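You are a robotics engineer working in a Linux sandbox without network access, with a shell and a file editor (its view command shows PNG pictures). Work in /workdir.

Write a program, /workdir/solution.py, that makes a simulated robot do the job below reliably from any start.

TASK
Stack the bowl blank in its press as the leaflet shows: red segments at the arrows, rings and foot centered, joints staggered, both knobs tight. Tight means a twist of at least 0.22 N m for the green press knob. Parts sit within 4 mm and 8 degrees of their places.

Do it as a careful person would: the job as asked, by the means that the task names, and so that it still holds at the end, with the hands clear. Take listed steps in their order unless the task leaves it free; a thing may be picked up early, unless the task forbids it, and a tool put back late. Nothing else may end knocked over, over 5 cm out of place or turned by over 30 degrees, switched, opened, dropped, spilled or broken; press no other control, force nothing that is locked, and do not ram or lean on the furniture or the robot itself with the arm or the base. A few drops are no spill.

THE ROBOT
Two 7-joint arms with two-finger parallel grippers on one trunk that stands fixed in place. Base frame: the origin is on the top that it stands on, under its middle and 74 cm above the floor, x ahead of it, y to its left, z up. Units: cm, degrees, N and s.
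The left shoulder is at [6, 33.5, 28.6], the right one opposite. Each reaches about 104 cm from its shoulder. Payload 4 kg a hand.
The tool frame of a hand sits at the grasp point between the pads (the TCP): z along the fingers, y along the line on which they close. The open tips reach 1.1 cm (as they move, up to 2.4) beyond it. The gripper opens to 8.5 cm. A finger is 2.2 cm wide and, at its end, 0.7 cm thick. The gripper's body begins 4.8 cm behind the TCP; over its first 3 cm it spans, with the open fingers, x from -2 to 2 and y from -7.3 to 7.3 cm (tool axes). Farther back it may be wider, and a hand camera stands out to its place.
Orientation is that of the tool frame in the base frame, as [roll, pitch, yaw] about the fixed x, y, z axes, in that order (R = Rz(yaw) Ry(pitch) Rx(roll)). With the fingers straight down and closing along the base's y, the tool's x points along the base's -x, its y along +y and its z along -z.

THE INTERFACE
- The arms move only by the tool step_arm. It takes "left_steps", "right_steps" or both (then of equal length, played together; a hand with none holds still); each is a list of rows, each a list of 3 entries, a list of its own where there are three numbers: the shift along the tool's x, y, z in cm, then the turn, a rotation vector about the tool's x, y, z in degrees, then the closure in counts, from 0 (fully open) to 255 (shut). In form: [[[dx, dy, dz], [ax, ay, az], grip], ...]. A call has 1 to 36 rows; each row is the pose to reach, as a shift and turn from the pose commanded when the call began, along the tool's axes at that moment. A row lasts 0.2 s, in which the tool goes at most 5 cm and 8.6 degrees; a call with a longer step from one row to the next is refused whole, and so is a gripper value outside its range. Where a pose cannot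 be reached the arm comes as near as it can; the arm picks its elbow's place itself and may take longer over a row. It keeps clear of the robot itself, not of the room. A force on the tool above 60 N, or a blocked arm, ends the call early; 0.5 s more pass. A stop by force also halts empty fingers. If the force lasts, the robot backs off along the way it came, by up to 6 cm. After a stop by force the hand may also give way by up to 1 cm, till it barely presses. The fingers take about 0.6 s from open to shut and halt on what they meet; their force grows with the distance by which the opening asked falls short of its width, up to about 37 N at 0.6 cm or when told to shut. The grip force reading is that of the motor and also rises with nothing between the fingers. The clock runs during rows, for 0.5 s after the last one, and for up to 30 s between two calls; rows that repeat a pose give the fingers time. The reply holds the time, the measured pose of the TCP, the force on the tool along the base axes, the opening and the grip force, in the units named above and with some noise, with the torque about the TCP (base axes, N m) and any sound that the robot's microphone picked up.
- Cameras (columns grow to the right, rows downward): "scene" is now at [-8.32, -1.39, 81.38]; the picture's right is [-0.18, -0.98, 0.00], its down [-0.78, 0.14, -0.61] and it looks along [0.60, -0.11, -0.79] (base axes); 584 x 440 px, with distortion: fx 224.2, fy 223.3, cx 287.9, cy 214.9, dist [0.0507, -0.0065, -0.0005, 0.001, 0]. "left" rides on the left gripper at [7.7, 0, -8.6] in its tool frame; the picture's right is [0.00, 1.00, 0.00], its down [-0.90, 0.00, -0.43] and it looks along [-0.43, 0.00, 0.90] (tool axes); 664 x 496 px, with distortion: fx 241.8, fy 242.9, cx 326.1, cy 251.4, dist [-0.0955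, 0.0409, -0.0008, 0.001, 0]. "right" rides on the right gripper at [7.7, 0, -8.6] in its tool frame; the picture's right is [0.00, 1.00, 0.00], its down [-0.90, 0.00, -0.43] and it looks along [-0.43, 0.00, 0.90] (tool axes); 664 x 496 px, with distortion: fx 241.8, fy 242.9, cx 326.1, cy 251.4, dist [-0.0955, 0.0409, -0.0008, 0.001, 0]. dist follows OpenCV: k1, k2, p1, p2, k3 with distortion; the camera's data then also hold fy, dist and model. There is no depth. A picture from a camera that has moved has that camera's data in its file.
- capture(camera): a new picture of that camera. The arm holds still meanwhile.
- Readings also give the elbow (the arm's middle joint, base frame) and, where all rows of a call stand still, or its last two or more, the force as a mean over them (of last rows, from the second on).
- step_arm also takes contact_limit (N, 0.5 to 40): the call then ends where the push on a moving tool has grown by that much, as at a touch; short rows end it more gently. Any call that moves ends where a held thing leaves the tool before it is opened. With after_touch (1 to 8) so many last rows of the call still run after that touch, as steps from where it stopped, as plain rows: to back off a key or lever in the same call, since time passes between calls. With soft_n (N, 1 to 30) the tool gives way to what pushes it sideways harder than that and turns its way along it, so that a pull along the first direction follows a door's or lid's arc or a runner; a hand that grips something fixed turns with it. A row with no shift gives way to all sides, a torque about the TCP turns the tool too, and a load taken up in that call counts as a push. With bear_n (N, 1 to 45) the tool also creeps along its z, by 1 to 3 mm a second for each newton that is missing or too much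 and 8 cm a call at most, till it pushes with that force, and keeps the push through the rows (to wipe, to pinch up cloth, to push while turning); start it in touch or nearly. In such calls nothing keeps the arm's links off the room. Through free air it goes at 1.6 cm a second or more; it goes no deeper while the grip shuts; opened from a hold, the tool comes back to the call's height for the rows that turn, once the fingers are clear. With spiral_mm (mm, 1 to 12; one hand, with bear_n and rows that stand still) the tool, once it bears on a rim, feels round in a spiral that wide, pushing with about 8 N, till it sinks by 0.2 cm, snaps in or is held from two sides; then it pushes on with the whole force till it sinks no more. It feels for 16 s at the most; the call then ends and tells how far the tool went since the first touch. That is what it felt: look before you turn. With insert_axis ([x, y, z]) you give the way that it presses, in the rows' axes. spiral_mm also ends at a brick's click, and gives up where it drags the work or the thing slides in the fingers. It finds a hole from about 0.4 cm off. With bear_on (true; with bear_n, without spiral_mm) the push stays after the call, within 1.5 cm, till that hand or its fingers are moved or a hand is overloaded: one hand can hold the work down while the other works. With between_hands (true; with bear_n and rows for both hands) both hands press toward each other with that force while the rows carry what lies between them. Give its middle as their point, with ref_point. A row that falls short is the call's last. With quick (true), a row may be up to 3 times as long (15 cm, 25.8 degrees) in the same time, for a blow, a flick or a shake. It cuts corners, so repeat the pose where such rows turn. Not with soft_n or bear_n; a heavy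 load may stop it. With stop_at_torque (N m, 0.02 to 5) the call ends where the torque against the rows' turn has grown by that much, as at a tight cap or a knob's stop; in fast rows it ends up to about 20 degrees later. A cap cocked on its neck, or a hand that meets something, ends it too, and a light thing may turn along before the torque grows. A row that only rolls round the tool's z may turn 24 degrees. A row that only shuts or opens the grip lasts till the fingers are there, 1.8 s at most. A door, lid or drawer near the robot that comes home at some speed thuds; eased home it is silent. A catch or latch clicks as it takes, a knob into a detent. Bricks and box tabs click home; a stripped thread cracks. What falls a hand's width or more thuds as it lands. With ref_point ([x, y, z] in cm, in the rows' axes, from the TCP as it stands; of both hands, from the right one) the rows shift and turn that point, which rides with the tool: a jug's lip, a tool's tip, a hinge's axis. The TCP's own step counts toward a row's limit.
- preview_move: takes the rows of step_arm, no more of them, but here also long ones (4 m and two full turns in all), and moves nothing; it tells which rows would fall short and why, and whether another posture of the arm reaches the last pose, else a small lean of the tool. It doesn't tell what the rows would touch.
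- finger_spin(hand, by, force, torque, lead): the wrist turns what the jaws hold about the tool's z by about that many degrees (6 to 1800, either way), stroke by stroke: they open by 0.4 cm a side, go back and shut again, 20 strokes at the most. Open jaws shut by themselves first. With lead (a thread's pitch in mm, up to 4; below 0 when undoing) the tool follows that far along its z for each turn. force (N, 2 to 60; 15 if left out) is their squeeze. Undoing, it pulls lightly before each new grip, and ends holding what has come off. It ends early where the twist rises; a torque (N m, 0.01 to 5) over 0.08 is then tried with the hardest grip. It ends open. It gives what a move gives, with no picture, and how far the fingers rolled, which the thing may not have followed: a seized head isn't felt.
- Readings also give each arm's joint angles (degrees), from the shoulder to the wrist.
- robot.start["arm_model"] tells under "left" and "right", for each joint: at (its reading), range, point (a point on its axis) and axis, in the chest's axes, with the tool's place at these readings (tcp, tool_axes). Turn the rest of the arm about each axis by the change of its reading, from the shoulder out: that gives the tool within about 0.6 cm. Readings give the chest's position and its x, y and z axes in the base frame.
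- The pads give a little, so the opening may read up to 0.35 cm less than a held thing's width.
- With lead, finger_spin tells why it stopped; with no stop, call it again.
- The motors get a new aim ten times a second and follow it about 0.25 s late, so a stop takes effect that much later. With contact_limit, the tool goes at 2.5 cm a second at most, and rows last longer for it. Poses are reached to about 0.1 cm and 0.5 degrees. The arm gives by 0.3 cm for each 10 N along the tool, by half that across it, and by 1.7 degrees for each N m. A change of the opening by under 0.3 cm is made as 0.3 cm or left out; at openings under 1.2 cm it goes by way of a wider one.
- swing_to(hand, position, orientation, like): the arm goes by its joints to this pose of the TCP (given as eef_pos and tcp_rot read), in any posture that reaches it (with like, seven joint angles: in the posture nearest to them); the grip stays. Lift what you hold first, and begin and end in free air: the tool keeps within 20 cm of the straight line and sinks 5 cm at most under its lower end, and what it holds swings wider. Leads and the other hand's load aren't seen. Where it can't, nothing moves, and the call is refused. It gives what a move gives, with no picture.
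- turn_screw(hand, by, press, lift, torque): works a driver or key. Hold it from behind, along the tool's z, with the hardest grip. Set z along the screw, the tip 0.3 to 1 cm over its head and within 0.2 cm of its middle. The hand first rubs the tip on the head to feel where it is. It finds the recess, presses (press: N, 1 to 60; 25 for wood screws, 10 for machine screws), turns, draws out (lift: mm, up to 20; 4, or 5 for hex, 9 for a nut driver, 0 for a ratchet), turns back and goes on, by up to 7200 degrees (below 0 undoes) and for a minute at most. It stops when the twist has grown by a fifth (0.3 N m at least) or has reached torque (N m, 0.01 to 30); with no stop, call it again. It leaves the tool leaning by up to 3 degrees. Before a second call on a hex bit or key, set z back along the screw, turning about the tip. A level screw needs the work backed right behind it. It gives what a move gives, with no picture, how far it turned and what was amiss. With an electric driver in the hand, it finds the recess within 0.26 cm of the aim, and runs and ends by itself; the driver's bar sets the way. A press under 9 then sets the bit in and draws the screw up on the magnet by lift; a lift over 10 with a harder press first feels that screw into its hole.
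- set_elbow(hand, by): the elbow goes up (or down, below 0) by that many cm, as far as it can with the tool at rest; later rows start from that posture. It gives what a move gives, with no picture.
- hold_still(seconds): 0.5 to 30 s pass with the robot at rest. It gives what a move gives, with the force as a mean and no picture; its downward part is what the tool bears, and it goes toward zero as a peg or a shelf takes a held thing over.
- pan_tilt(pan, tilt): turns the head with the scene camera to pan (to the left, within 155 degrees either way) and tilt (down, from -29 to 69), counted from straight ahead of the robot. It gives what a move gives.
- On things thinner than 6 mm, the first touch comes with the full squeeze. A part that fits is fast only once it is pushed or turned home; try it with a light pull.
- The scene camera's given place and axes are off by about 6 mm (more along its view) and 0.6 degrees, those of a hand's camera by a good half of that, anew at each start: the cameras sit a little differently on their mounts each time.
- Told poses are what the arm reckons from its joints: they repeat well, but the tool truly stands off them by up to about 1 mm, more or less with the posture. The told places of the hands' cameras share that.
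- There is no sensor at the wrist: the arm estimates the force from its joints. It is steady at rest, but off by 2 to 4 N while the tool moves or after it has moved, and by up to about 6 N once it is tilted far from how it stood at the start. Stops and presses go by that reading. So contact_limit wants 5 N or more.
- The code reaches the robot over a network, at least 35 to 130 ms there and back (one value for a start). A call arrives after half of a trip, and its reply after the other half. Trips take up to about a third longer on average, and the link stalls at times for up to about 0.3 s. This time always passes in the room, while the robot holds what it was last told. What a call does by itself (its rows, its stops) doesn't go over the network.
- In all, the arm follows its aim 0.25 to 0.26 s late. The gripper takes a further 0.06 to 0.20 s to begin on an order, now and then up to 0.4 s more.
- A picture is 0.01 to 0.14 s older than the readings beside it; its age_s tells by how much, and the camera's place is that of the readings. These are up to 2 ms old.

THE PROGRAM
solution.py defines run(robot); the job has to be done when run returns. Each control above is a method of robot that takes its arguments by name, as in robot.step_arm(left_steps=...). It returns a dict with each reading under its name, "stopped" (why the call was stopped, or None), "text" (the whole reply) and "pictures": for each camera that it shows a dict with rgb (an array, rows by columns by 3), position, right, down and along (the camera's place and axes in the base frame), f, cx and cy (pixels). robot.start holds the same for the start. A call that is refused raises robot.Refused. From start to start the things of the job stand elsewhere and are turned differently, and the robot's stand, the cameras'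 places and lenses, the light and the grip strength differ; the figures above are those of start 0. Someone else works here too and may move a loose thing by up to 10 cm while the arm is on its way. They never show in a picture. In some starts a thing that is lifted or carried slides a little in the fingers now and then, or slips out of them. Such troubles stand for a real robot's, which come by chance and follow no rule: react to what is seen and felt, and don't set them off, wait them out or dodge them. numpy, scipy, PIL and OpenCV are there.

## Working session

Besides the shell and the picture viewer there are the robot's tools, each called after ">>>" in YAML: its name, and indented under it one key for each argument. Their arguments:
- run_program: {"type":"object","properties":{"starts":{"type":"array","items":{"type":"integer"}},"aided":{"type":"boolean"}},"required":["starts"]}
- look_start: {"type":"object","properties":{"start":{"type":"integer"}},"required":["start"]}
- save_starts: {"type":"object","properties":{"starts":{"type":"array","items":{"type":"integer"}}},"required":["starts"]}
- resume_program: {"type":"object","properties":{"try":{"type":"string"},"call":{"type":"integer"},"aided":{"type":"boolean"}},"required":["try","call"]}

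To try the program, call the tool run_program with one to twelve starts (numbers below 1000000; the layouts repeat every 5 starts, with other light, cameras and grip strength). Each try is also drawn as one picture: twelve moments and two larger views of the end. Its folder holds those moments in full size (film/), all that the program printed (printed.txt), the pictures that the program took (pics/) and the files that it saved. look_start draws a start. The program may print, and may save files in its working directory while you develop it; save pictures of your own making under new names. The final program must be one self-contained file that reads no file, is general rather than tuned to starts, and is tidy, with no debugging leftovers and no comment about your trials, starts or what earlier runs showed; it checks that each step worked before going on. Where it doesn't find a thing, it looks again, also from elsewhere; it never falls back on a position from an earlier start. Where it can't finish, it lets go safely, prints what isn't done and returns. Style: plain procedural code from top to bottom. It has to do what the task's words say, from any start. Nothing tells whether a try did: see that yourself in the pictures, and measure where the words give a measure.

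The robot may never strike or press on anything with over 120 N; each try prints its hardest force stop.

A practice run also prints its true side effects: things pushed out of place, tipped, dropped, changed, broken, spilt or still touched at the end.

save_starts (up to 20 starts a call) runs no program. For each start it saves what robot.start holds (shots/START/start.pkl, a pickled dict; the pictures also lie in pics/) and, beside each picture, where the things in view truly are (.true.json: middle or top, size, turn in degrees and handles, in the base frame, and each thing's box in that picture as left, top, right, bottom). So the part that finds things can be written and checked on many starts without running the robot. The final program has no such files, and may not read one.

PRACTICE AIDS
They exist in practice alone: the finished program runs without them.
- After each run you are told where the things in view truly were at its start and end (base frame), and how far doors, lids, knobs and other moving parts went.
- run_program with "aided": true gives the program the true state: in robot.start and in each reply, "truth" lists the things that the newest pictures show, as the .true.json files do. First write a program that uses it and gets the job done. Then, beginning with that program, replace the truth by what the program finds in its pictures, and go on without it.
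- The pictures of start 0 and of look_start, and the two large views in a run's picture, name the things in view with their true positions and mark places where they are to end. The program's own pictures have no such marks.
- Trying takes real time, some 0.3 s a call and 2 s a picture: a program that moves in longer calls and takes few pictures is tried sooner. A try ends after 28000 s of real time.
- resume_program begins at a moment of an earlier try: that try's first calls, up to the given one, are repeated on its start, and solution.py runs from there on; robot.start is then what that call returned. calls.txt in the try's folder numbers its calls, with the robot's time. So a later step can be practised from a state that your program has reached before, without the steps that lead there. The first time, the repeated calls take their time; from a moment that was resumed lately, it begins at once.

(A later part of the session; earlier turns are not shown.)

>>> look_start:
  start: 1

```text
time: 0.0
left_eef_pos: [45.34, 7.58, 35.21]
left_tcp_rot: [180.0, 0.0, -180.0]
left_contact_force: [0.0, 0.0, 0.0]
left_ft_torque: [0.0, 0.0, 0.0]
left_width: 8.51
left_gripper_force: 0.0
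left_joint angles: [21.0, 22.9, -18.8, 70.7, 7.2, 87.6, 141.2]
left_elbow: [21.3, 27.7, 67.4]
right_eef_pos: [49.9, -33.55, 24.41]
right_tcp_rot: [180.0, 0.0, 179.9]
right_contact_force: [0.0, 0.0, 0.0]
right_ft_torque: [0.0, 0.0, 0.0]
right_width: 8.51
right_gripper_force: 0.0
right_joint angles: [-36.0, 31.0, -55.0, 91.2, 26.3, 71.8, 156.4]
right_elbow: [22.72, -46.09, 64.9]
chest position: [0.01, 0.0, 28.58]
chest axes: [[1.0, 0.0, 0.0], [0.0, 1.0, 0.0], [0.0, 0.0, 1.0]]
head pan, tilt: [-14.7, 68.1]
pictures: runs/002_start1/pics/000_scene.png, runs/002_start1/pics/000_right.png, runs/002_start1/pics/000_left.png
```

```bash
cd /workdir; mkdir -p dev; cat > dev/cam.py <<'EOF'
import numpy as np, cv2, json
def load(path):
    p=json.load(open(path.replace('.png','.json')))
    p['rgb']=cv2.cvtColor(cv2.imread(path),cv2.COLOR_BGR2RGB)
    for k in ('position','right','down','along','dist'): p[k]=np.array(p[k],float)
    return p
def K(p): return np.array([[p['f'],0,p['cx']],[0,p.get('fy',p['f']),p['cy']],[0,0,1]])
def Rc(p): return np.array([p['right'],p['down'],p['along']])
def proj(p,X):
    X=np.asarray(X,float); c=(X.reshape(-1,3)-p['position'])@Rc(p).T
    x=c[:,0]/c[:,2]; y=c[:,1]/c[:,2]; r2=x*x+y*y
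    k1,k2,p1,p2,k3=p['dist']
    g=1+k1*r2+k2*r2*r2+k3*r2**3
    u=x*g+2*p1*x*y+p2*(r2+2*x*x); v=y*g+p1*(r2+2*y*y)+2*p2*x*y
    return np.stack([p['f']*u+p['cx'],p['fy']*v+p['cy']],-1).reshape(X.shape[:-1]+(2,))
def ray(p,uv):
    uv=np.asarray(uv,float).reshape(-1,1,2)
    n=cv2.undistortPointsIter(uv,K(p),p['dist'],None,None,(3,50,1e-9)).reshape(-1,2)
    d=np.c_[n,np.ones(len(n))]@Rc(p)
    return d
def back(p,uv,z):
    d=ray(p,uv); t=(z-p['position'][2])/d[:,2]
    return p['position']+d*t[:,None]
def tri(ps,uvs):
    A=np.zeros((3,3));b=np.zeros(3)
    for p,uv in zip(ps,uvs):
        d=ray(p,uv)[0]; d/=np.linalg.norm(d); M=np.eye(3)-np.outer(d,d); A+=M; b+=M@p['position']
    return np.linalg.solve(A,b)
def ortho(p,c,half,z,res=0.05,yaw=0):
    # image right = direction yaw, image up = yaw+90
    if np.isscalar(half): half=(half,half)
    a=np.radians(yaw); u=np.array([np.cos(a),np.sin(a)]); v=np.array([-np.sin(a),np.cos(a)])
    xs=np.arange(-half[0],half[0]+1e-9,res); ys=np.arange(half[1],-half[1]-1e-9,-res)
    G=np.asarray(c[:2])+xs[None,:,None]*u+ys[:,None,None]*v
    X=np.concatenate([G,np.full(G.shape[:2]+(1,),float(z))],-1)
    uv=proj(p,X).astype(np.float32)
    bad=((X-p['position'])@p['along'])<1
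    uv[bad]=-10
    return cv2.remap(p['rgb'],uv[...,0],uv[...,1],cv2.INTER_CUBIC)
def save(name,rgb): cv2.imwrite(name,cv2.cvtColor(rgb,cv2.COLOR_RGB2BGR))
EOF
python3 -c "
import sys; sys.path.insert(0,'dev')
from cam import *
l=load('shots/0/pics/000_left.png'); s=load('shots/0/pics/000_scene.png')
print(back(l,[[443,195],[300,5]],0))
print(back(s,[[219,357],[256,300]],0))
print('corner near',tri([l,s],[[443,195],[170,238]]))
for z in (10,15,20,25,30): print(z,back(s,[[96,236],[200,333]],z))
save('v/a.png',cv2.resize(s['rgb'][160:380,80:400],None,fx=4,fy=4,interpolation=cv2.INTER_CUBIC))
"
```

```text
[[45.0813128  33.81933546  0.        ]
 [19.93452975  9.97253701  0.        ]]
[[ 3.01031949 17.80484513  0.        ]
 [17.60716447  5.33957852  0.        ]]
corner near [43.71976593 32.48389158  7.31184112]
10 [[48.14716303 59.29090472 10.        ]
 [ 8.3637362  20.7714751  10.        ]]
15 [[44.19177195 55.04035101 15.        ]
 [ 7.19507998 19.21911624 15.        ]]
20 [[40.23638087 50.78979731 20.        ]
 [ 6.02642376 17.66675738 20.        ]]
25 [[36.28098979 46.5392436  25.        ]
 [ 4.85776754 16.11439851 25.        ]]
30 [[32.32559872 42.28868989 30.        ]
 [ 3.68911132 14.56203965 30.        ]]
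```

View /workdir/v/a.png

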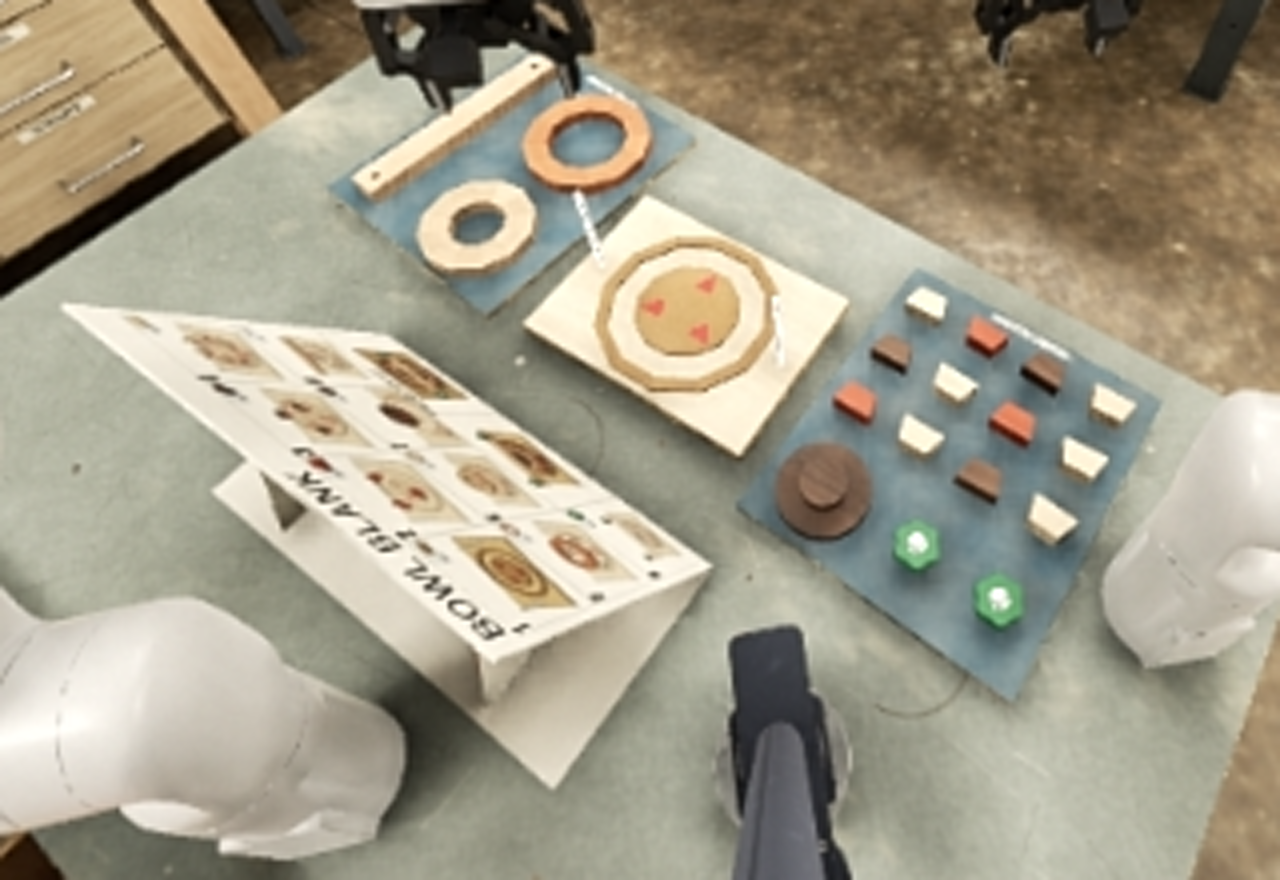

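```bash
cd /workdir; cat > dev/mv.py <<'EOF'
import numpy as np, cv2
from scipy.spatial.transform import Rotation as Rot
ST={}
GRIP={'left':0,'right':0}
def upd(r):
    for k,v in r.items():
        if k!='pictures': ST[k]=v
    return r
def pose(h):
    return np.array(ST[h+'_eef_pos'],float), Rot.from_euler('xyz',ST[h+'_tcp_rot'],degrees=True).as_matrix()
def down(yaw,tilt=0):
    # tool x toward yaw, fingers tilted toward yaw by tilt
    a=np.radians(yaw);t=np.radians(tilt)
    d=np.array([np.cos(a),np.sin(a),0]);up=np.array([0,0,1.])
    z=d*np.sin(t)-up*np.cos(t); x=d*np.cos(t)+up*np.sin(t)
    return np.array([x,np.cross(z,x),z]).T
def move(robot,h,p,R=None,grip=None,step=3.5,ang=8,**kw):
    if grip is not None: GRIP[h]=grip
    while True:
        p0,R0=pose(h)
        if R is None: R=R0
        d=R0.T@(np.array(p,float)-p0); w=Rot.from_matrix(R0.T@R).as_rotvec(degrees=True)
        n=max(1,int(np.ceil(max(np.linalg.norm(d)/step,np.linalg.norm(w)/ang))))
        rows=[[list(d*i/n),list(w*i/n),GRIP[h]] for i in range(1,min(n,36)+1)]
        r=upd(robot.step_arm(**{h+'_steps':rows},**kw))
        if n<=36 or r['stopped']: break
    p1,R1=pose(h)
    print('move',h,np.round(p,2),'err',np.round(p1-p,2),np.round(Rot.from_matrix(R1@R.T).as_rotvec(degrees=True),1),r['stopped'],'t',r['time'],'j',r[h+'_joint angles'],'el',r[h+'_elbow'],'F',r[h+'_contact_force'],'w',r[h+'_width'],list(r.get('pictures',{})))
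    return r
EOF
cat dev/mv.py > solution.py; cat >> solution.py <<'EOF'
def run(robot):
    upd(robot.start)
    print(robot.start.keys())
    print(robot.start.get('truth'))
    r=move(robot,'left',[58,22,28],down(180))
    print(r['text'])
    r=robot.capture(camera='left'); print(r['text'], r.keys())
    move(robot,'left',[60,35,30],down(180))
    move(robot,'right',[50,-10,32],down(135))
    move(robot,'right',[42,8,27],down(135,60))
    robot.capture(camera='right')
    for p in ([30,9,24],[39,18,24],[45,25,24],[35,13,19],[43,21,19],[30,8,19]):
        move(robot,'right',p,down(135,65))
        robot.capture(camera='right')
    move(robot,'right',[42,3,30],down(135,0))
    robot.capture(camera='right')
    move(robot,'right',[44,0,18],down(135,0))
    robot.capture(camera='right')
    move(robot,'right',[44,0,25],down(135,0))
    move(robot,'right',[30,-25,25],down(135,0))
    robot.capture(camera='right')
    move(robot,'right',[27,-27,12],down(135,0))
    robot.capture(camera='right')
    move(robot,'right',[18,-17,12],down(135,0))
    robot.capture(camera='right')
    move(robot,'left',[66,24,15],down(225,0))
    robot.capture(camera='left')
    robot.capture(camera='scene')
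EOF
```

```text
(no output)
```

>>> run_program:
  starts: [0]
  aided: true

```text
start 0: the program ran to its end; ended at 32 s after 32 calls; force stops 0; side effects: none; picture: runs/003_start0/film.png
truly, at the start (base frame, cm): bowl press middle [41.1, 3.7, 7.1], turned 48.0 degrees; red segment middle [23.1, -25.6, 2.0], turned 135.0 degrees; pale segment middle [23.0, -35.0, 2.0], turned -42.0 degrees; dark segment middle [18.4, -20.9, 2.0], turned 139.0 degrees; pale segment middle [37.2, -20.8, 2.0], turned 138.0 degrees; red segment middle [27.9, -11.5, 2.0], turned 136.0 degrees; pale segment middle [27.8, -20.9, 2.0], turned -47.0 degrees; dark segment middle [27.7, -30.3, 2.0], turned 131.0 degrees; pale segment middle [13.6, -25.7, 2.0], turned -49.0 degrees; red segment middle [32.5, -25.5, 2.0], turned -47.0 degrees; pale segment middle [23.1, -16.2, 2.0], turned -44.0 degrees; dark segment middle [32.5, -16.1, 2.0], turned 138.0 degrees; pale segment middle [18.3, -30.3, 2.0], turned -41.0 degrees; large glued ring middle [67.0, 13.2, 1.8], turned 42.0 degrees; small glued ring middle [56.3, 25.3, 1.8], turned 52.0 degrees; bowl foot middle [20.2, -6.7, 2.3], turned 45.0 degrees
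truly, at the end (base frame, cm): bowl press middle [41.1, 3.7, 7.1], turned 48.0 degrees; red segment middle [23.1, -25.6, 2.0], turned 135.0 degrees; pale segment middle [23.0, -35.0, 2.0], turned -42.0 degrees; dark segment middle [18.4, -20.9, 2.0], turned 139.0 degrees; pale segment middle [37.2, -20.8, 2.0], turned 138.0 degrees; red segment middle [27.9, -11.5, 2.0], turned 136.0 degrees; pale segment middle [27.8, -20.9, 2.0], turned -47.0 degrees; dark segment middle [27.7, -30.3, 2.0], turned 131.0 degrees; pale segment middle [13.6, -25.7, 2.0], turned -49.0 degrees; red segment middle [32.5, -25.5, 2.0], turned -47.0 degrees; pale segment middle [23.1, -16.2, 2.0], turned -44.0 degrees; dark segment middle [32.5, -16.1, 2.0], turned 138.0 degrees; pale segment middle [18.3, -30.3, 2.0], turned -41.0 degrees; large glued ring middle [67.0, 13.2, 1.8], turned 42.0 degrees; small glued ring middle [56.3, 25.3, 1.8], turned 52.0 degrees; bowl foot middle [20.2, -6.7, 2.3], turned 45.0 degrees
, -29.0, 65.81] F [0.1, -0.5, 0.6] w 8.53 []
move right [42  8 27] err [ 0.02 -0.04  0.14] [0.4 0.1 0.1] None t 7.6 j [2.7, 54.9, -41.8, 68.2, -26.1, 80.6, 108.7] el [40.2, -32.1, 53.1] F [1.3, -1.5, 1.9] w 8.53 []
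move right [30  9 24] err [-0.11 -0.1  -0.03] [-0.2 -0.1 -0.1] None t 9.1 j [-0.5, 51.2, -46.7, 95.2, -33.8, 61.3, 118.9] el [38.49, -34.0, 55.3] F [0.6, -0.7, -0.1] w 8.53 []
move right [39 18 24] err [-0.02  0.11 -0.01] [ 0.  -0.   0.2] None t 10.6 j [12.8, 61.9, -42.3, 64.5, -29.3, 73.2, 107.7] el [42.21, -25.52, 48.81] F [0.2, -1.1, 1.5] w 8.53 []
move right [45 25 24] err [0.02 0.04 0.01] [ 0.  -0.   0.3] None t 12.1 j [24.8, 73.5, -39.5, 30.8, -27.1, 87.9, 97.6] el [42.79, -16.8, 40.91] F [0.0, -0.4, 2.5] w 8.53 []
move right [35 13 19] err [-0.06  0.05  0.01] [ 0.   0.  -0.1] None t 14.5 j [6.0, 60.7, -42.7, 82.2, -30.7, 63.5, 118.0] el [42.4, -29.89, 49.51] F [1.3, -1.1, 1.4] w 8.53 []
move right [43 21 19] err [ 0.09 -0.02  0.07] [ 0.  -0.  -0.2] None t 16.7 j [17.6, 70.8, -39.5, 50.6, -27.8, 77.5, 107.2] el [43.89, -21.69, 42.8] F [0.1, -0.9, 2.1] w 8.53 []
move right [30  8 19] err [-0.01 -0.02  0.01] [ 0.  -0.  -0.2] None t 19.3 j [-1.1, 56.5, -45.2, 97.4, -32.3, 57.4, 123.9] el [40.8, -34.41, 52.2] F [0.7, 0.3, 1.0] w 8.53 []
move right [42  3 30] err [ 0.04  0.12 -0.08] [ 0.  -0.   0.2] None t 21.9 j [32.3, 30.2, -22.4, 69.7, 11.2, 82.2, 81.7] el [24.01, -22.28, 65.1] F [-0.4, 0.8, 1.1] w 8.53 []
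move right [44  0 18] err [-0.04 -0.08 -0.01] [-0.1 -0.1  0.2] None t 23.3 j [27.7, 34.6, -21.4, 85.5, 13.6, 62.5, 83.2] el [27.28, -22.5, 63.28] F [0.2, -0.5, 1.2] w 8.53 []
move right [44  0 25] err [-0.01  0.01 -0.02] [ 0.2  0.2 -0.3] None t 24.5 j [27.1, 31.0, -22.7, 77.9, 11.6, 73.4, 84.5] el [25.41, -23.72, 64.8] F [-1.3, -0.5, 1.0] w 8.53 []
move right [ 30 -25  25] err [-0.04 -0.09  0.07] [ 0.1 -0.2 -0.2] None t 26.9 j [-0.8, -3.4, -17.5, 120.8, -1.2, 62.3, 118.7] el [3.31, -33.49, 70.6] F [-0.3, 0.4, -0.7] w 8.53 []
move right [ 27 -27  12] err [0.07 0.04 0.  ] [-0.1  0.3  0.3] None t 28.3 j [0.7, 9.5, -16.9, 140.9, 5.6, 30.4, 113.0] el [12.81, -33.52, 70.09] F [-0.3, 0.3, 0.3] w 8.53 []
move right [ 18 -17  12] err [-0.02 -0.06  0.  ] [-0.3 -0.4  0.2] None t 29.8 j [28.8, 7.9, -27.2, 143.8, 8.5, 29.4, 72.0] el [11.1, -30.9, 70.31] F [0.2, -0.1, 0.1] w 8.53 []
move left [66 24 15] err [0.02 0.   0.04] [ 0.1 -0.1  0.1] None t 31.6 j [-1.4, 49.9, -22.2, 61.8, 17.8, 71.4, 115.7] el [37.99, 34.41, 55.9] F [-1.9, -0.6, -1.9] w 8.53 []
```

```bash
cd /workdir; ls -R runs/003_start0; head -c 6000 runs/003_start0/printed.txt; cat runs/003_start0/calls.txt | cut -c1-200
```

```text
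runs/003_start0:
calls.txt
film
film.png
pics
printed.txt
solution.py

runs/003_start0/film:
00_0s.png
01_5s.png
02_5s.png
03_11s.png
04_17s.png
05_17s.png
06_22s.png
07_22s.png
08_27s.png
09_32s.png
10_32s.png
11_32s.png

runs/003_start0/pics:
000_left.json
000_left.png
000_right.json
000_right.png
000_scene.json
000_scene.png
002_left.json
002_left.png
007_right.json
007_right.png
009_right.json
009_right.png
012_right.json
012_right.png
014_right.json
014_right.png
016_right.json
016_right.png
019_right.json
019_right.png
021_right.json
021_right.png
024_right.json
024_right.png
026_right.json
026_right.png
030_right.json
030_right.png
032_right.json
032_right.png
034_right.json
034_right.png
036_left.json
036_left.png
037_scene.json
037_scene.png
dict_keys(['stopped', 'text', 'time', 'left_eef_pos', 'left_tcp_rot', 'left_contact_force', 'left_ft_torque', 'left_width', 'left_gripper_force', 'left_joint angles', 'left_elbow', 'right_eef_pos', 'right_tcp_rot', 'right_contact_force', 'right_ft_torque', 'right_width', 'right_gripper_force', 'right_joint angles', 'right_elbow', 'chest position', 'chest axes', 'head pan, tilt', 'truth', 'pictures', 'arm_model'])
[{'name': 'bowl press', 'centre': [41.1, 3.7, 7.1], 'size': [27.0, 20.0, 14.1], 'yaw': 48.0, 'tilt': 0, 'foot_top_z': [0.0, 14.1]}, {'name': 'red segment', 'centre': [23.1, -25.6, 2.0], 'size': [2.4, 4.1, 2.2], 'yaw': 135.0, 'tilt': 0, 'foot_top_z': [0.9, 3.1]}, {'name': 'pale segment', 'centre': [23.0, -35.0, 2.0], 'size': [2.4, 4.1, 2.2], 'yaw': -42.0, 'tilt': 0, 'foot_top_z': [0.9, 3.1]}, {'name': 'dark segment', 'centre': [18.4, -20.9, 2.0], 'size': [2.4, 4.1, 2.2], 'yaw': 139.0, 'tilt': 0, 'foot_top_z': [0.9, 3.1]}, {'name': 'pale segment', 'centre': [37.2, -20.8, 2.0], 'size': [2.4, 4.1, 2.2], 'yaw': 138.0, 'tilt':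 0, 'foot_top_z': [0.9, 3.1]}, {'name': 'red segment', 'centre': [27.9, -11.5, 2.0], 'size': [2.4, 4.1, 2.2], 'yaw': 136.0, 'tilt': 0, 'foot_top_z': [0.9, 3.1]}, {'name': 'pale segment', 'centre': [27.8, -20.9, 2.0], 'size': [2.4, 4.1, 2.2], 'yaw': -47.0, 'tilt': 0, 'foot_top_z': [0.9, 3.1]}, {'name': 'dark segment', 'centre': [27.7, -30.3, 2.0], 'size': [2.4, 4.1, 2.2], 'yaw': 131.0, 'tilt': 0, 'foot_top_z': [0.9, 3.1]}, {'name': 'pale segment', 'centre': [13.6, -25.7, 2.0], 'size': [2.4, 4.1, 2.2], 'yaw': -49.0, 'tilt': 0, 'foot_top_z': [0.9, 3.1]}, {'name': 'red segment', 'centre': [32.5, -25.5, 2.0], 'size': [2.4, 4.1, 2.2], 'yaw': -47.0, 'tilt': 0, 'foot_top_z': [0.9, 3.1]}, {'name': 'pale segment', 'centre': [23.1, -16.2, 2.0], 'size': [2.4, 4.1, 2.2], 'yaw': -44.0, 'tilt': 0, 'foot_top_z': [0.9, 3.1]}, {'name': 'dark segment', 'centre': [32.5, -16.1, 2.0], 'size': [2.4, 4.1, 2.2], 'yaw': 138.0, 'tilt': 0, 'foot_top_z': [0.9, 3.1]}, {'name': 'pale segment', 'centre': [18.3, -30.3, 2.0], 'size': [2.4, 4.1, 2.2], 'yaw': -41.0, 'tilt': 0, 'foot_top_z': [0.9, 3.1]}, {'name': 'large glued ring', 'centre': [67.0, 13.2, 1.8], 'size': [14.4, 14.4, 1.8], 'yaw': 42.0, 'tilt': 0, 'foot_top_z': [0.9, 2.7]}, {'name': 'small glued ring', 'centre': [56.3, 25.3, 1.8], 'size': [12.0, 12.0, 1.8], 'yaw': 52.0, 'tilt': 0, 'foot_top_z': [0.9, 2.7]}, {'name': 'bowl foot', 'centre': [20.2, -6.7, 2.3], 'size': [8.8, 8.8, 2.8], 'yaw': 45.0, 'tilt': 0, 'foot_top_z': [0.9, 3.7]}]
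move left [58 22 28] err [ 0.03  0.03 -0.07] [-0.1  0.1  0. ] None t 1.7 j [-6.6, 36.3, -35.8, 67.1, 20.3, 82.6, 153.7] el [30.4, 36.49, 62.71] F [-1.2, -1.8, -2.9] w 8.53 []
time: 1.7
left_eef_pos: [58.03, 22.03, 27.93]
left_tcp_rot: [-179.9, -0.1, -180.0]
left_contact_force: [-1.2, -1.8, -2.9]
left_ft_torque: [0.32, -0.23, -0.04]
left_width: 8.53
left_gripper_force: 0.1
left_joint angles: [-6.6, 36.3, -35.8, 67.1, 20.3, 82.6, 153.7]
left_elbow: [30.4, 36.49, 62.71]
right_eef_pos: [49.88, -33.56, 24.43]
right_tcp_rot: [-180.0, 0.0, -180.0]
right_contact_force: [0.0, 0.0, 0.1]
right_ft_torque: [0.0, 0.0, -0.01]
right_width: 8.53
right_gripper_force: 0.0
right_joint angles: [-22.8, 24.3, -31.8, 91.7, 13.6, 67.9, 168.1]
right_elbow: [21.41, -40.21, 67.07]
left joints allow a turn about the tool's z of: [40.0, -360.0]
chest position: [-0.02, -0.0, 28.59]
chest axes: [[1.0, 0.0, 0.0], [0.0, 1.0, 0.0], [0.0, 0.0, 1.0]]
head pan, tilt: [-10.2, 52.6]
taken dict_keys(['stopped', 'text', 'taken', 'truth', 'pictures'])
move left [60 35 30] err [-0.02  0.04  0.11] [-0.1 -0.1 -0. ] None t 3.3 j [-19.5, 36.9, -35.7, 61.8, 20.5, 87.0, 168.5] el [29.32, 42.01, 62.5] F [-1.6, -0.6, -2.3] w 8.53 []
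move right [ 50 -10  32] err [-0.01  0.03 -0.02] [-0.4 -0.1 -0.2] None t 5.4 j [13.4, 28.2, -24.9, 69.6, 11.8, 84.7, 98.1] el [25.3, -29.0, 65.81] F [0.1, -0.5, 0.6] w 8.53 []
move right [42  8 27] err [ 0.02 -0.04  0.14] [0.4 0.1 0.1] None t 7.6 j [2.7, 54.9, -41.8, 68.2, -26.1, 80.6, 108.7] el [40.2, -32.1, 53.1] F [1.3, -1.5, 1.9] w 8.53 []
move right [30  9 24] err [-0.11 -0.1  -0.03] [-0.2 -0.1 -0.1] None t 9.1 j [-0.5, 51.2, -46.7, 95.2, -33.8, 61.3, 118.9] el [38.49, -34.0, 55.3] F [0.6, -0.7, -0.1] w 8.53 []
move right [39 18 24] err [-0.02  0.11 -0.01] [ 0.  -0.   0.2] None t 10.6 j [12.8, 61.9, -42.3, 64.5, -29.3, 73.2, 107.7] el [42.21, -25.52, 48.81] F [0.2, -1.1, 1.5] w 8.53 []
move right [45 25 24] err [0.02 0.04 0.01] [ 0.  -0.   0.3] None t 12.1 j [24.8, 73.5, -39.5, 30.8, -27.1, 87.9, 97.6] el [42.79, -16.8, 40.91] F [0.0, -0.4, 2.5] w 8.53 []
move right [35 13 19] err [-0.06  0.05  0.01] [ 0.   0.  -0.1] None t 14.5 j [6.0, 60.7, -42.7, 82.2, -30.7, 63.5, 118.0] el [42.4, -29.89, 49.51] F [1.3, -1.1, 1.4] w 8.53 []
move right [43 21 19] err [ 0.09 -0.02  0.07] [ 0.  -0.  -0.2] None t 16.7 j [17.6, 70.8, -39.5, 50.6, -27.8, 77.5, 107.2] el [43.89, -21.69, 42.8] F [0.1, -0.9, 2.1] w 8.53 []
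move right [30  8 19] err [-0.01 -0.02  0.01] [ 0.  -0.  -0.2] None t 19.3 j [-1.1, 56.5, -45.2, 97.4, -32.3, 57.4, 123.9] el [40.8, -34.41, 52.2] F [0.7, 0.3, 1.0] w 8.53 []
move right [42  3 30] err [ 0.04  0.12 -0.08] [ 0.  -0.   0.2] None t 21.9 j [32.3, 30.2, -22.4, 69.7, 11.2, 82.2, 81.7] el [24.01, -22.28, 65.1] F [-0.4, 0.8, 1.1] w 8.53 []
move right [44  0 18] err [-0.04 -0.08 -0.01] [-0.1 -0.1  0.2] None t 23.3 j [27.7, 34.6, -21.4, 85.5, 13.6, 62.5, 83.2] el [27.28, -22.5, 63.28] F [0.2, -0.5, 1.2] w 8.53 []
move right [44  0 25] err [-0.01  0.01 -0.02] [ 0.2  0.2 -0.3] None t 24.5 j [27.1, 31.0, -22.7, 77.9, 11.6, 73.4, 84.5] el [25.41, -23.72, 64.8] F [-1.3, -0.5, 1.0] w 8.53 []
move right [ 30 -25  25] err [-0.04 -0.09  0.07] [ 0.1 -0.2 -0.2] None t 26.9 j [-0.8, -3.4, -17.5, 120.8, -1.2, 62.3, 118.7] el [3.31, -33.49, 70.6] F [-0.3, 0.4, -0.7] w 8.53 []
move right [ 27 -27  12] err [0.07 0.04 0.  ] [-0.1  0.3  0.3] None t 28.3 j [0.7, 9.5, -16.9, 140.9, 5.6, 30.4, 113.0] el [12.81, -33.52, 70.09] F [-0.3, 0.3, 0.31 1.7 s step_arm
2 1.8 s capture
3 3.3 s step_arm
4 5.4 s step_arm
5 7.6 s step_arm
6 7.7 s capture
7 9.1 s step_arm
8 9.1 s capture
9 10.6 s step_arm
10 10.7 s capture
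11 12.1 s step_arm
12 12.1 s capture
13 14.5 s step_arm
14 14.6 s capture
15 16.7 s step_arm
16 16.8 s capture
17 19.3 s step_arm
18 19.4 s capture
19 21.9 s step_arm
20 21.9 s capture
21 23.3 s step_arm
22 23.3 s capture
23 24.5 s step_arm
24 26.9 s step_arm
25 26.9 s capture
26 28.3 s step_arm
27 28.4 s capture
28 29.8 s step_arm
29 29.8 s capture
30 31.6 s step_arm
31 31.7 s capture
32 31.8 s capture
```

View /workdir/runs/003_start0/film.png

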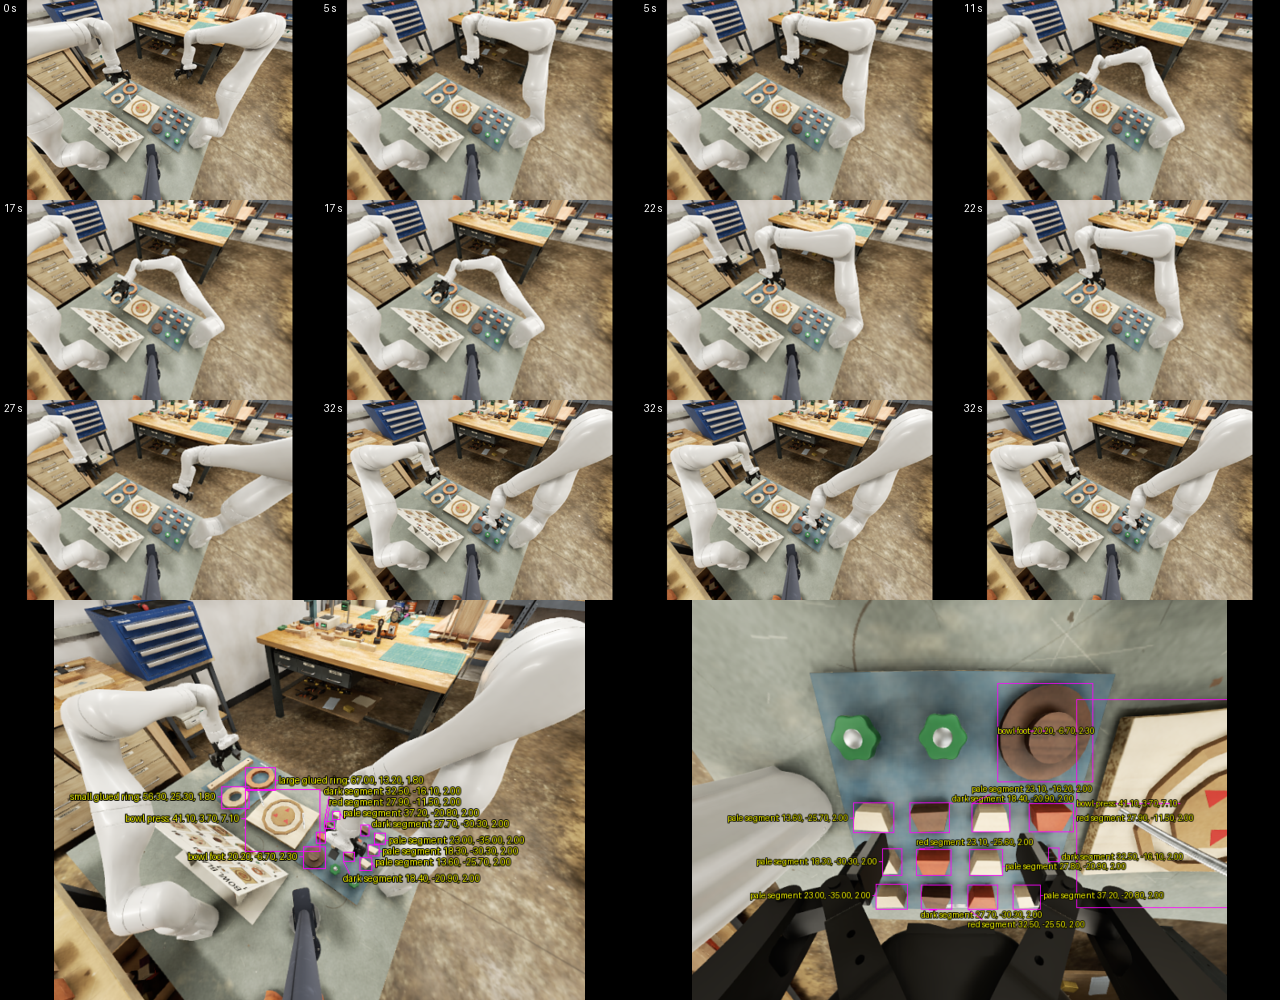

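```bash
cd /workdir; python3 -c "
import cv2,numpy as np
ims=[cv2.imread(f'runs/003_start0/pics/{i}_right.png') for i in ('007','009','012','014','016','019')]
cv2.imwrite('v/a.png',np.vstack([np.hstack(ims[:3]),np.hstack(ims[3:])]))
"
```

```text
(no output)
```

View /workdir/v/a.png

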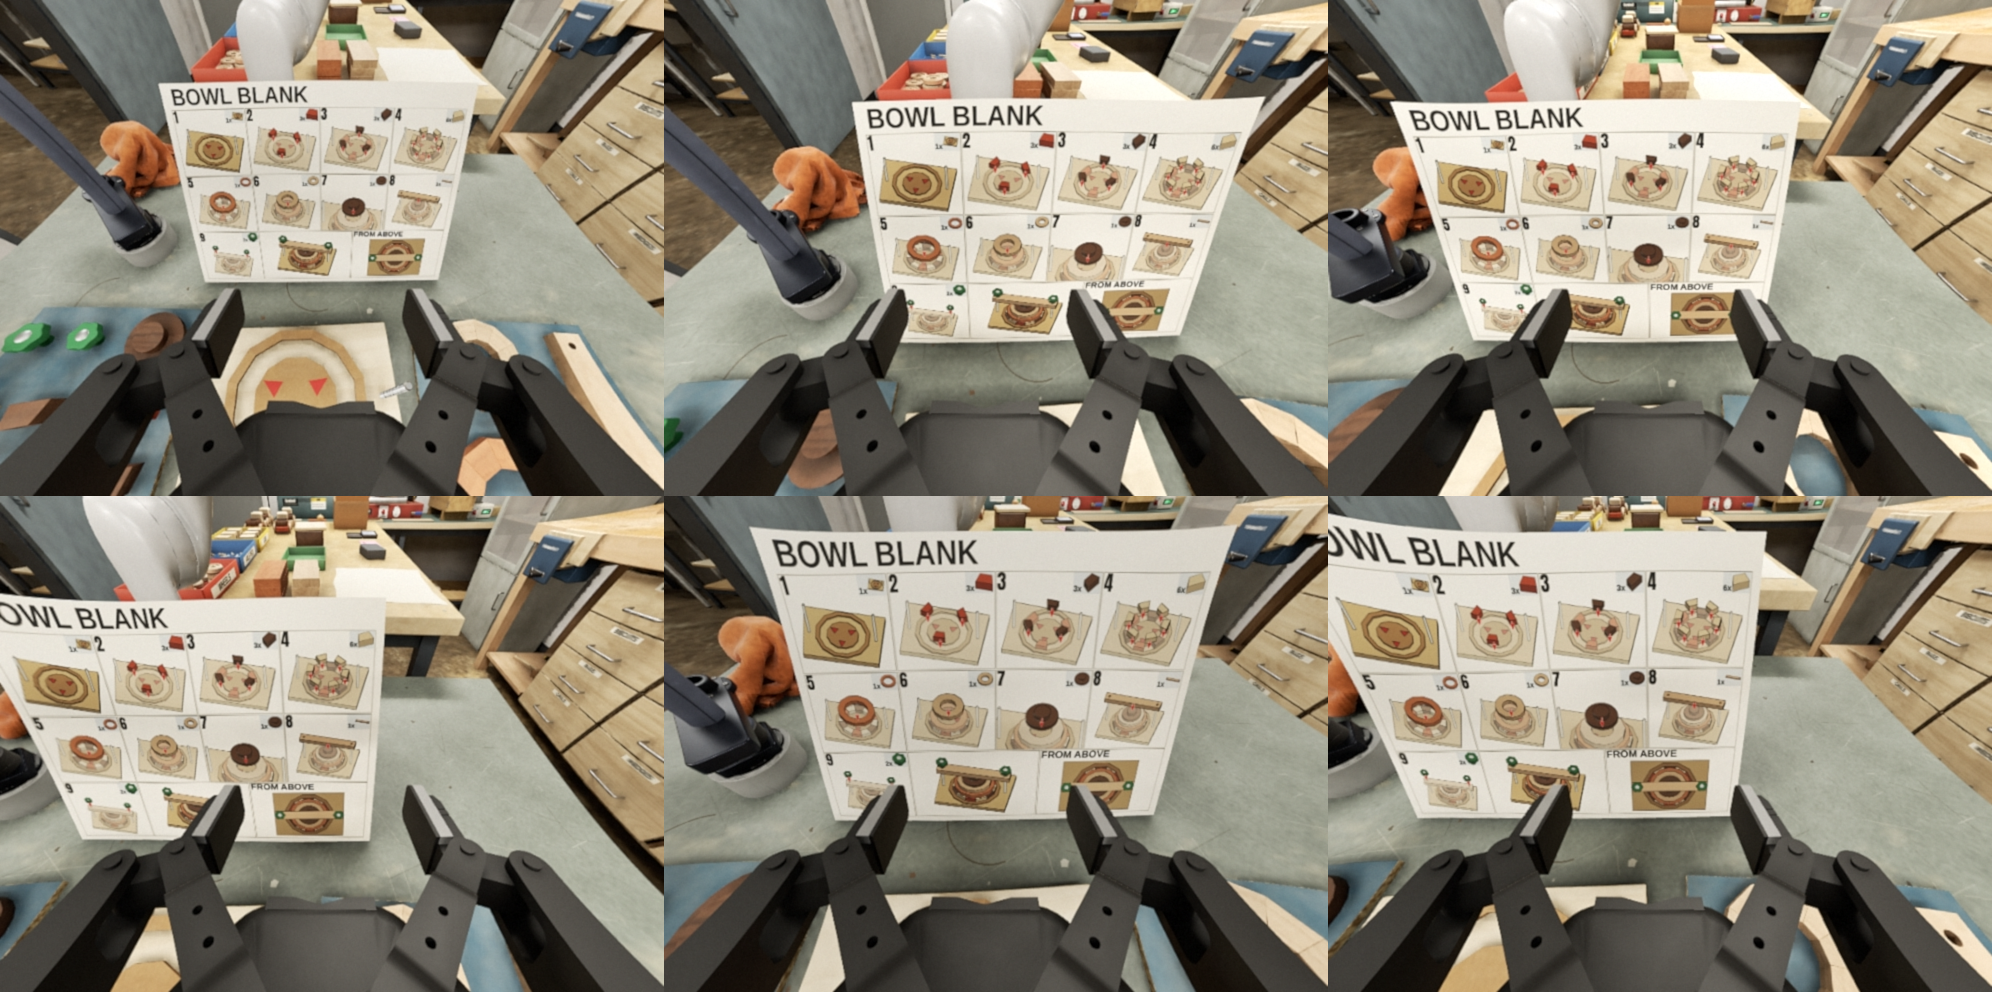

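```bash
cd /workdir; python3 -c "
import sys; sys.path.insert(0,'dev')
from cam import *
P=[load(f'runs/003_start0/pics/{i}_right.png') for i in ('007','009','012','014','016','019')]
print('TL',tri([P[0],P[1],P[2],P[4]],[[160,84],[852-664,102],[1392-1328,102],[750-664,527-496]]))
print('TR',tri([P[0],P[1],P[2],P[3],P[4]],[[477,83],[1265-664,97],[1803-1328,101],[385,597-496],[1235-664,524-496]]))
print('BL',tri([P[0],P[2],P[3]],[[205,281],[1473-1328,339],[82,838-496]]))
print('BR',tri([P[0],P[1],P[3],P[4]],[[440,282],[1179-664,336],[370,841-496],[1154-664,815-496]]))
"
python3 -c "
import cv2,numpy as np
ims=[cv2.imread(f'runs/003_start0/pics/{i}.png') for i in ('024_right','026_right','030_right','032_right','034_right','036_left')]
cv2.imwrite('v/a.png',np.vstack([np.hstack(ims[:3]),np.hstack(ims[3:])]))
"
```

```text
TL [ 4.44406313 14.64908347 26.08330447]
TR [33.65282024 44.63178548 26.09748337]
BL [15.17665455  4.13229494  0.32655483]
BR [44.74462126 34.47820592 -0.39821001]
```

View /workdir/v/a.png

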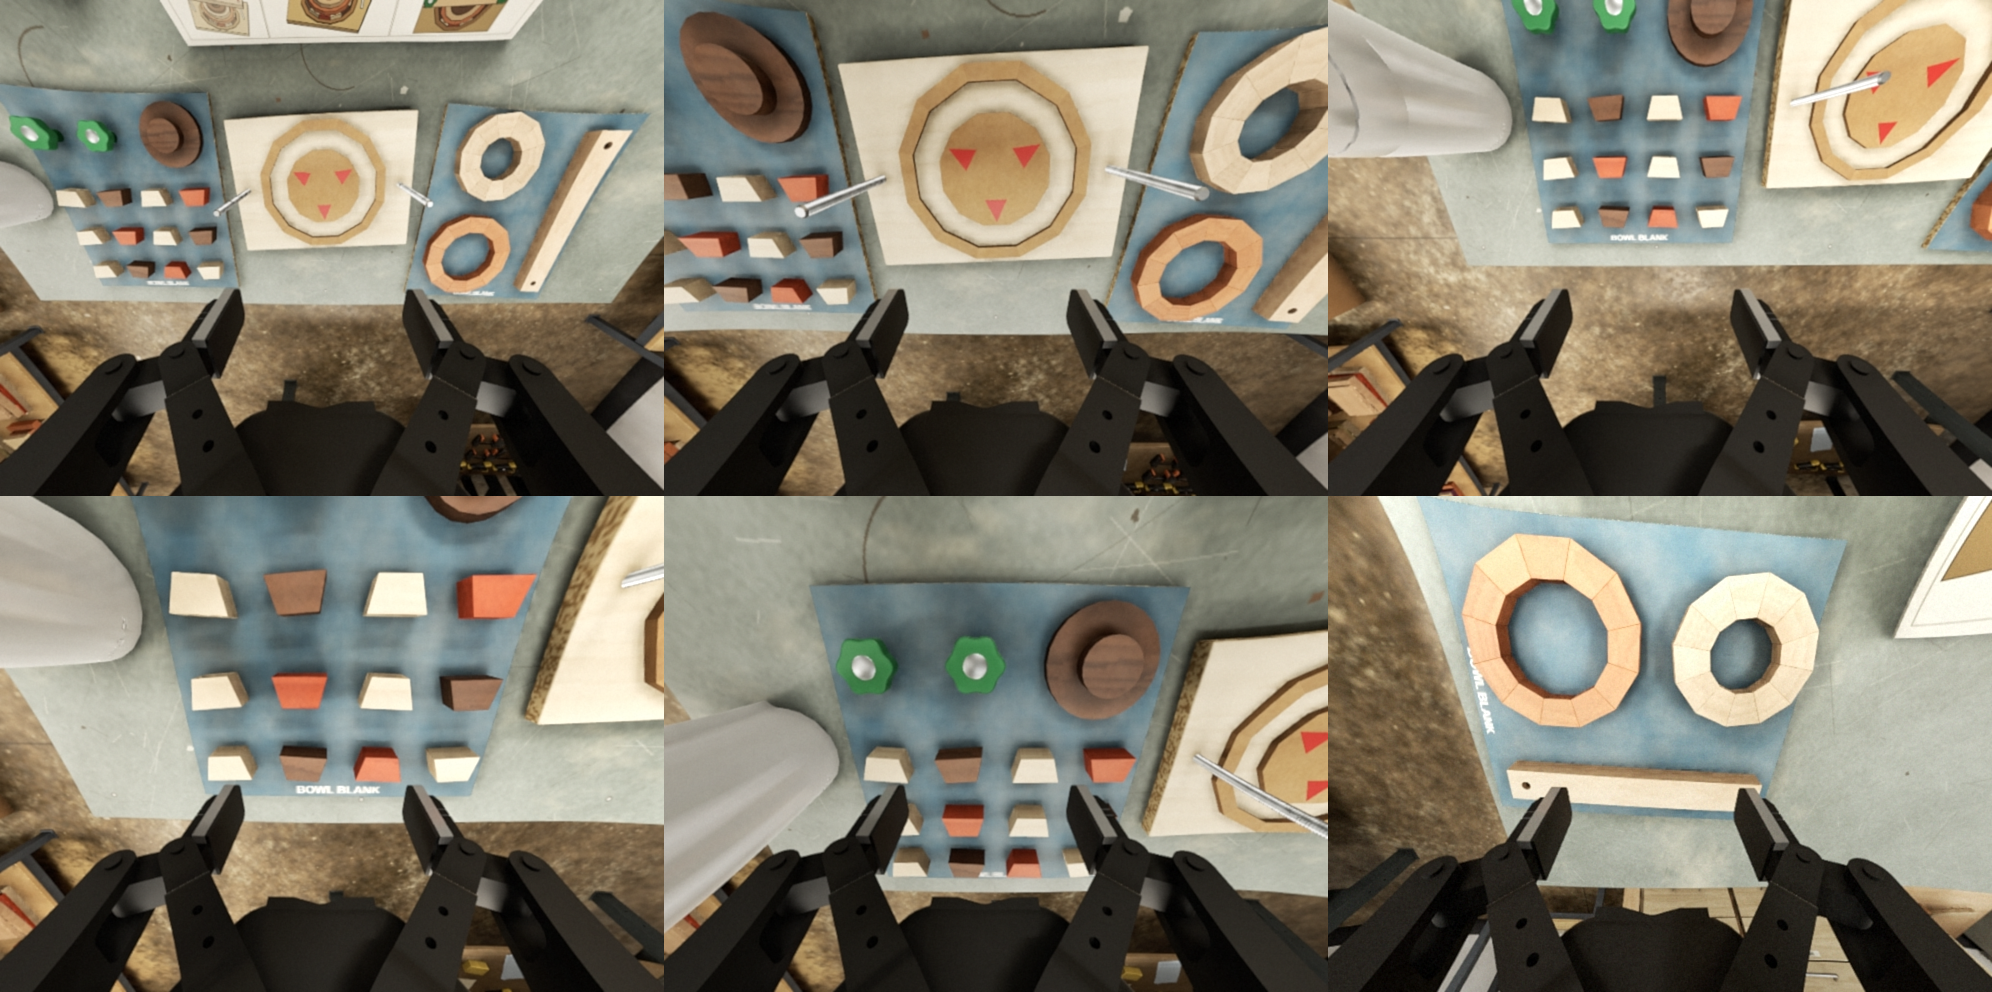

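```bash
cd /workdir; python3 -c "
import sys; sys.path.insert(0,'dev')
from cam import *
P=[load(f'runs/003_start0/pics/{i}_right.png') for i in ('024','026','030','032','034')]
print('k1',tri([P[0],P[2],P[4]],[[30,131],[1534-1328,7],[863-664,667-496]]))
print('k2',tri([P[0],P[2],P[4]],[[93,134],[1616-1328,4],[975-664,666-496]]))
print('rodR top',tri([P[0],P[1],P[2]],[[217,213],[802-664,211],[1885-1328,77]]))
print('rodR base',tri([P[0],P[1],P[2],P[4]],[[250,191],[884-664,179],[1793-1328,103],[1198-664,758-496]]))
print('rodL top',tri([P[0],P[1]],[[430,204],[1202-664,193]]))
print('rodL base',tri([P[0],P[1]],[[400,184],[1108-664,169]]))
"
cat dev/mv.py > solution.py; cat >> solution.py <<'EOF'
def run(robot):
    upd(robot.start)
    move(robot,'left',[60,40,30],down(180))
    move(robot,'right',[50,-10,32],down(135))
    move(robot,'right',[40,10,27],down(135,50))
    BL=np.array([15.2,4.15,0.1]); ex=np.array([29.3,30.05,0]);ex/=np.linalg.norm(ex)
    ey=np.array([-10.9,10.5,26.0]); ey-=ex*(ey@ex); ey/=np.linalg.norm(ey); n=np.cross(ex,ey)
    print(n)
    for a,b,t in ((7,12,58),(16,12,58),(26,12,58),(36,12,58),(36,4.5,50),(26,4.5,50),(16,4.5,50),(7,4.5,50),(9,1.5,25),(21,1.5,25),(34,1.5,25)):
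        move(robot,'right',BL+a*ex+b*ey+3.2*n+np.array([0,0,1.0]),down(135.7,t))
        robot.capture(camera='right')
    move(robot,'right',[38,20,25],down(135.7,25))
    move(robot,'right',[38,-10,25],down(135.7,25))
    move(robot,'right',[22,-20,16],down(135.7,45))
    move(robot,'right',[17,-17,7],down(135.7,70))
    robot.capture(camera='right')
    move(robot,'right',[22,-20,16],down(135.7,45))
    move(robot,'right',[38,-10,17],down(135.7,45))
    move(robot,'right',[37,-9,9],down(135.7,75))
    robot.capture(camera='right')
    move(robot,'right',[46,-1,6],down(135.7,75))
    robot.capture(camera='right')
    move(robot,'right',[46,-1,25],down(135.7,45))
    move(robot,'right',[46,-1,25],down(135.7,0))
    move(robot,'right',[46,-1,8],down(135.7,0))
    robot.capture(camera='right')
    move(robot,'right',[46,-1,25],down(135.7,0))
EOF
```

```text
k1 [  7.58859929 -19.45452065   2.96723375]
k2 [ 13.31446196 -13.68998752   3.27602313]
rodR top [33.35676942 -5.06179837 13.46157196]
rodR base [33.48227774 -5.02901995  1.5634955 ]
rodL top [48.83766868 11.98515908 13.46568009]
rodL base [49.2258227  12.09919763  0.65499741]
```

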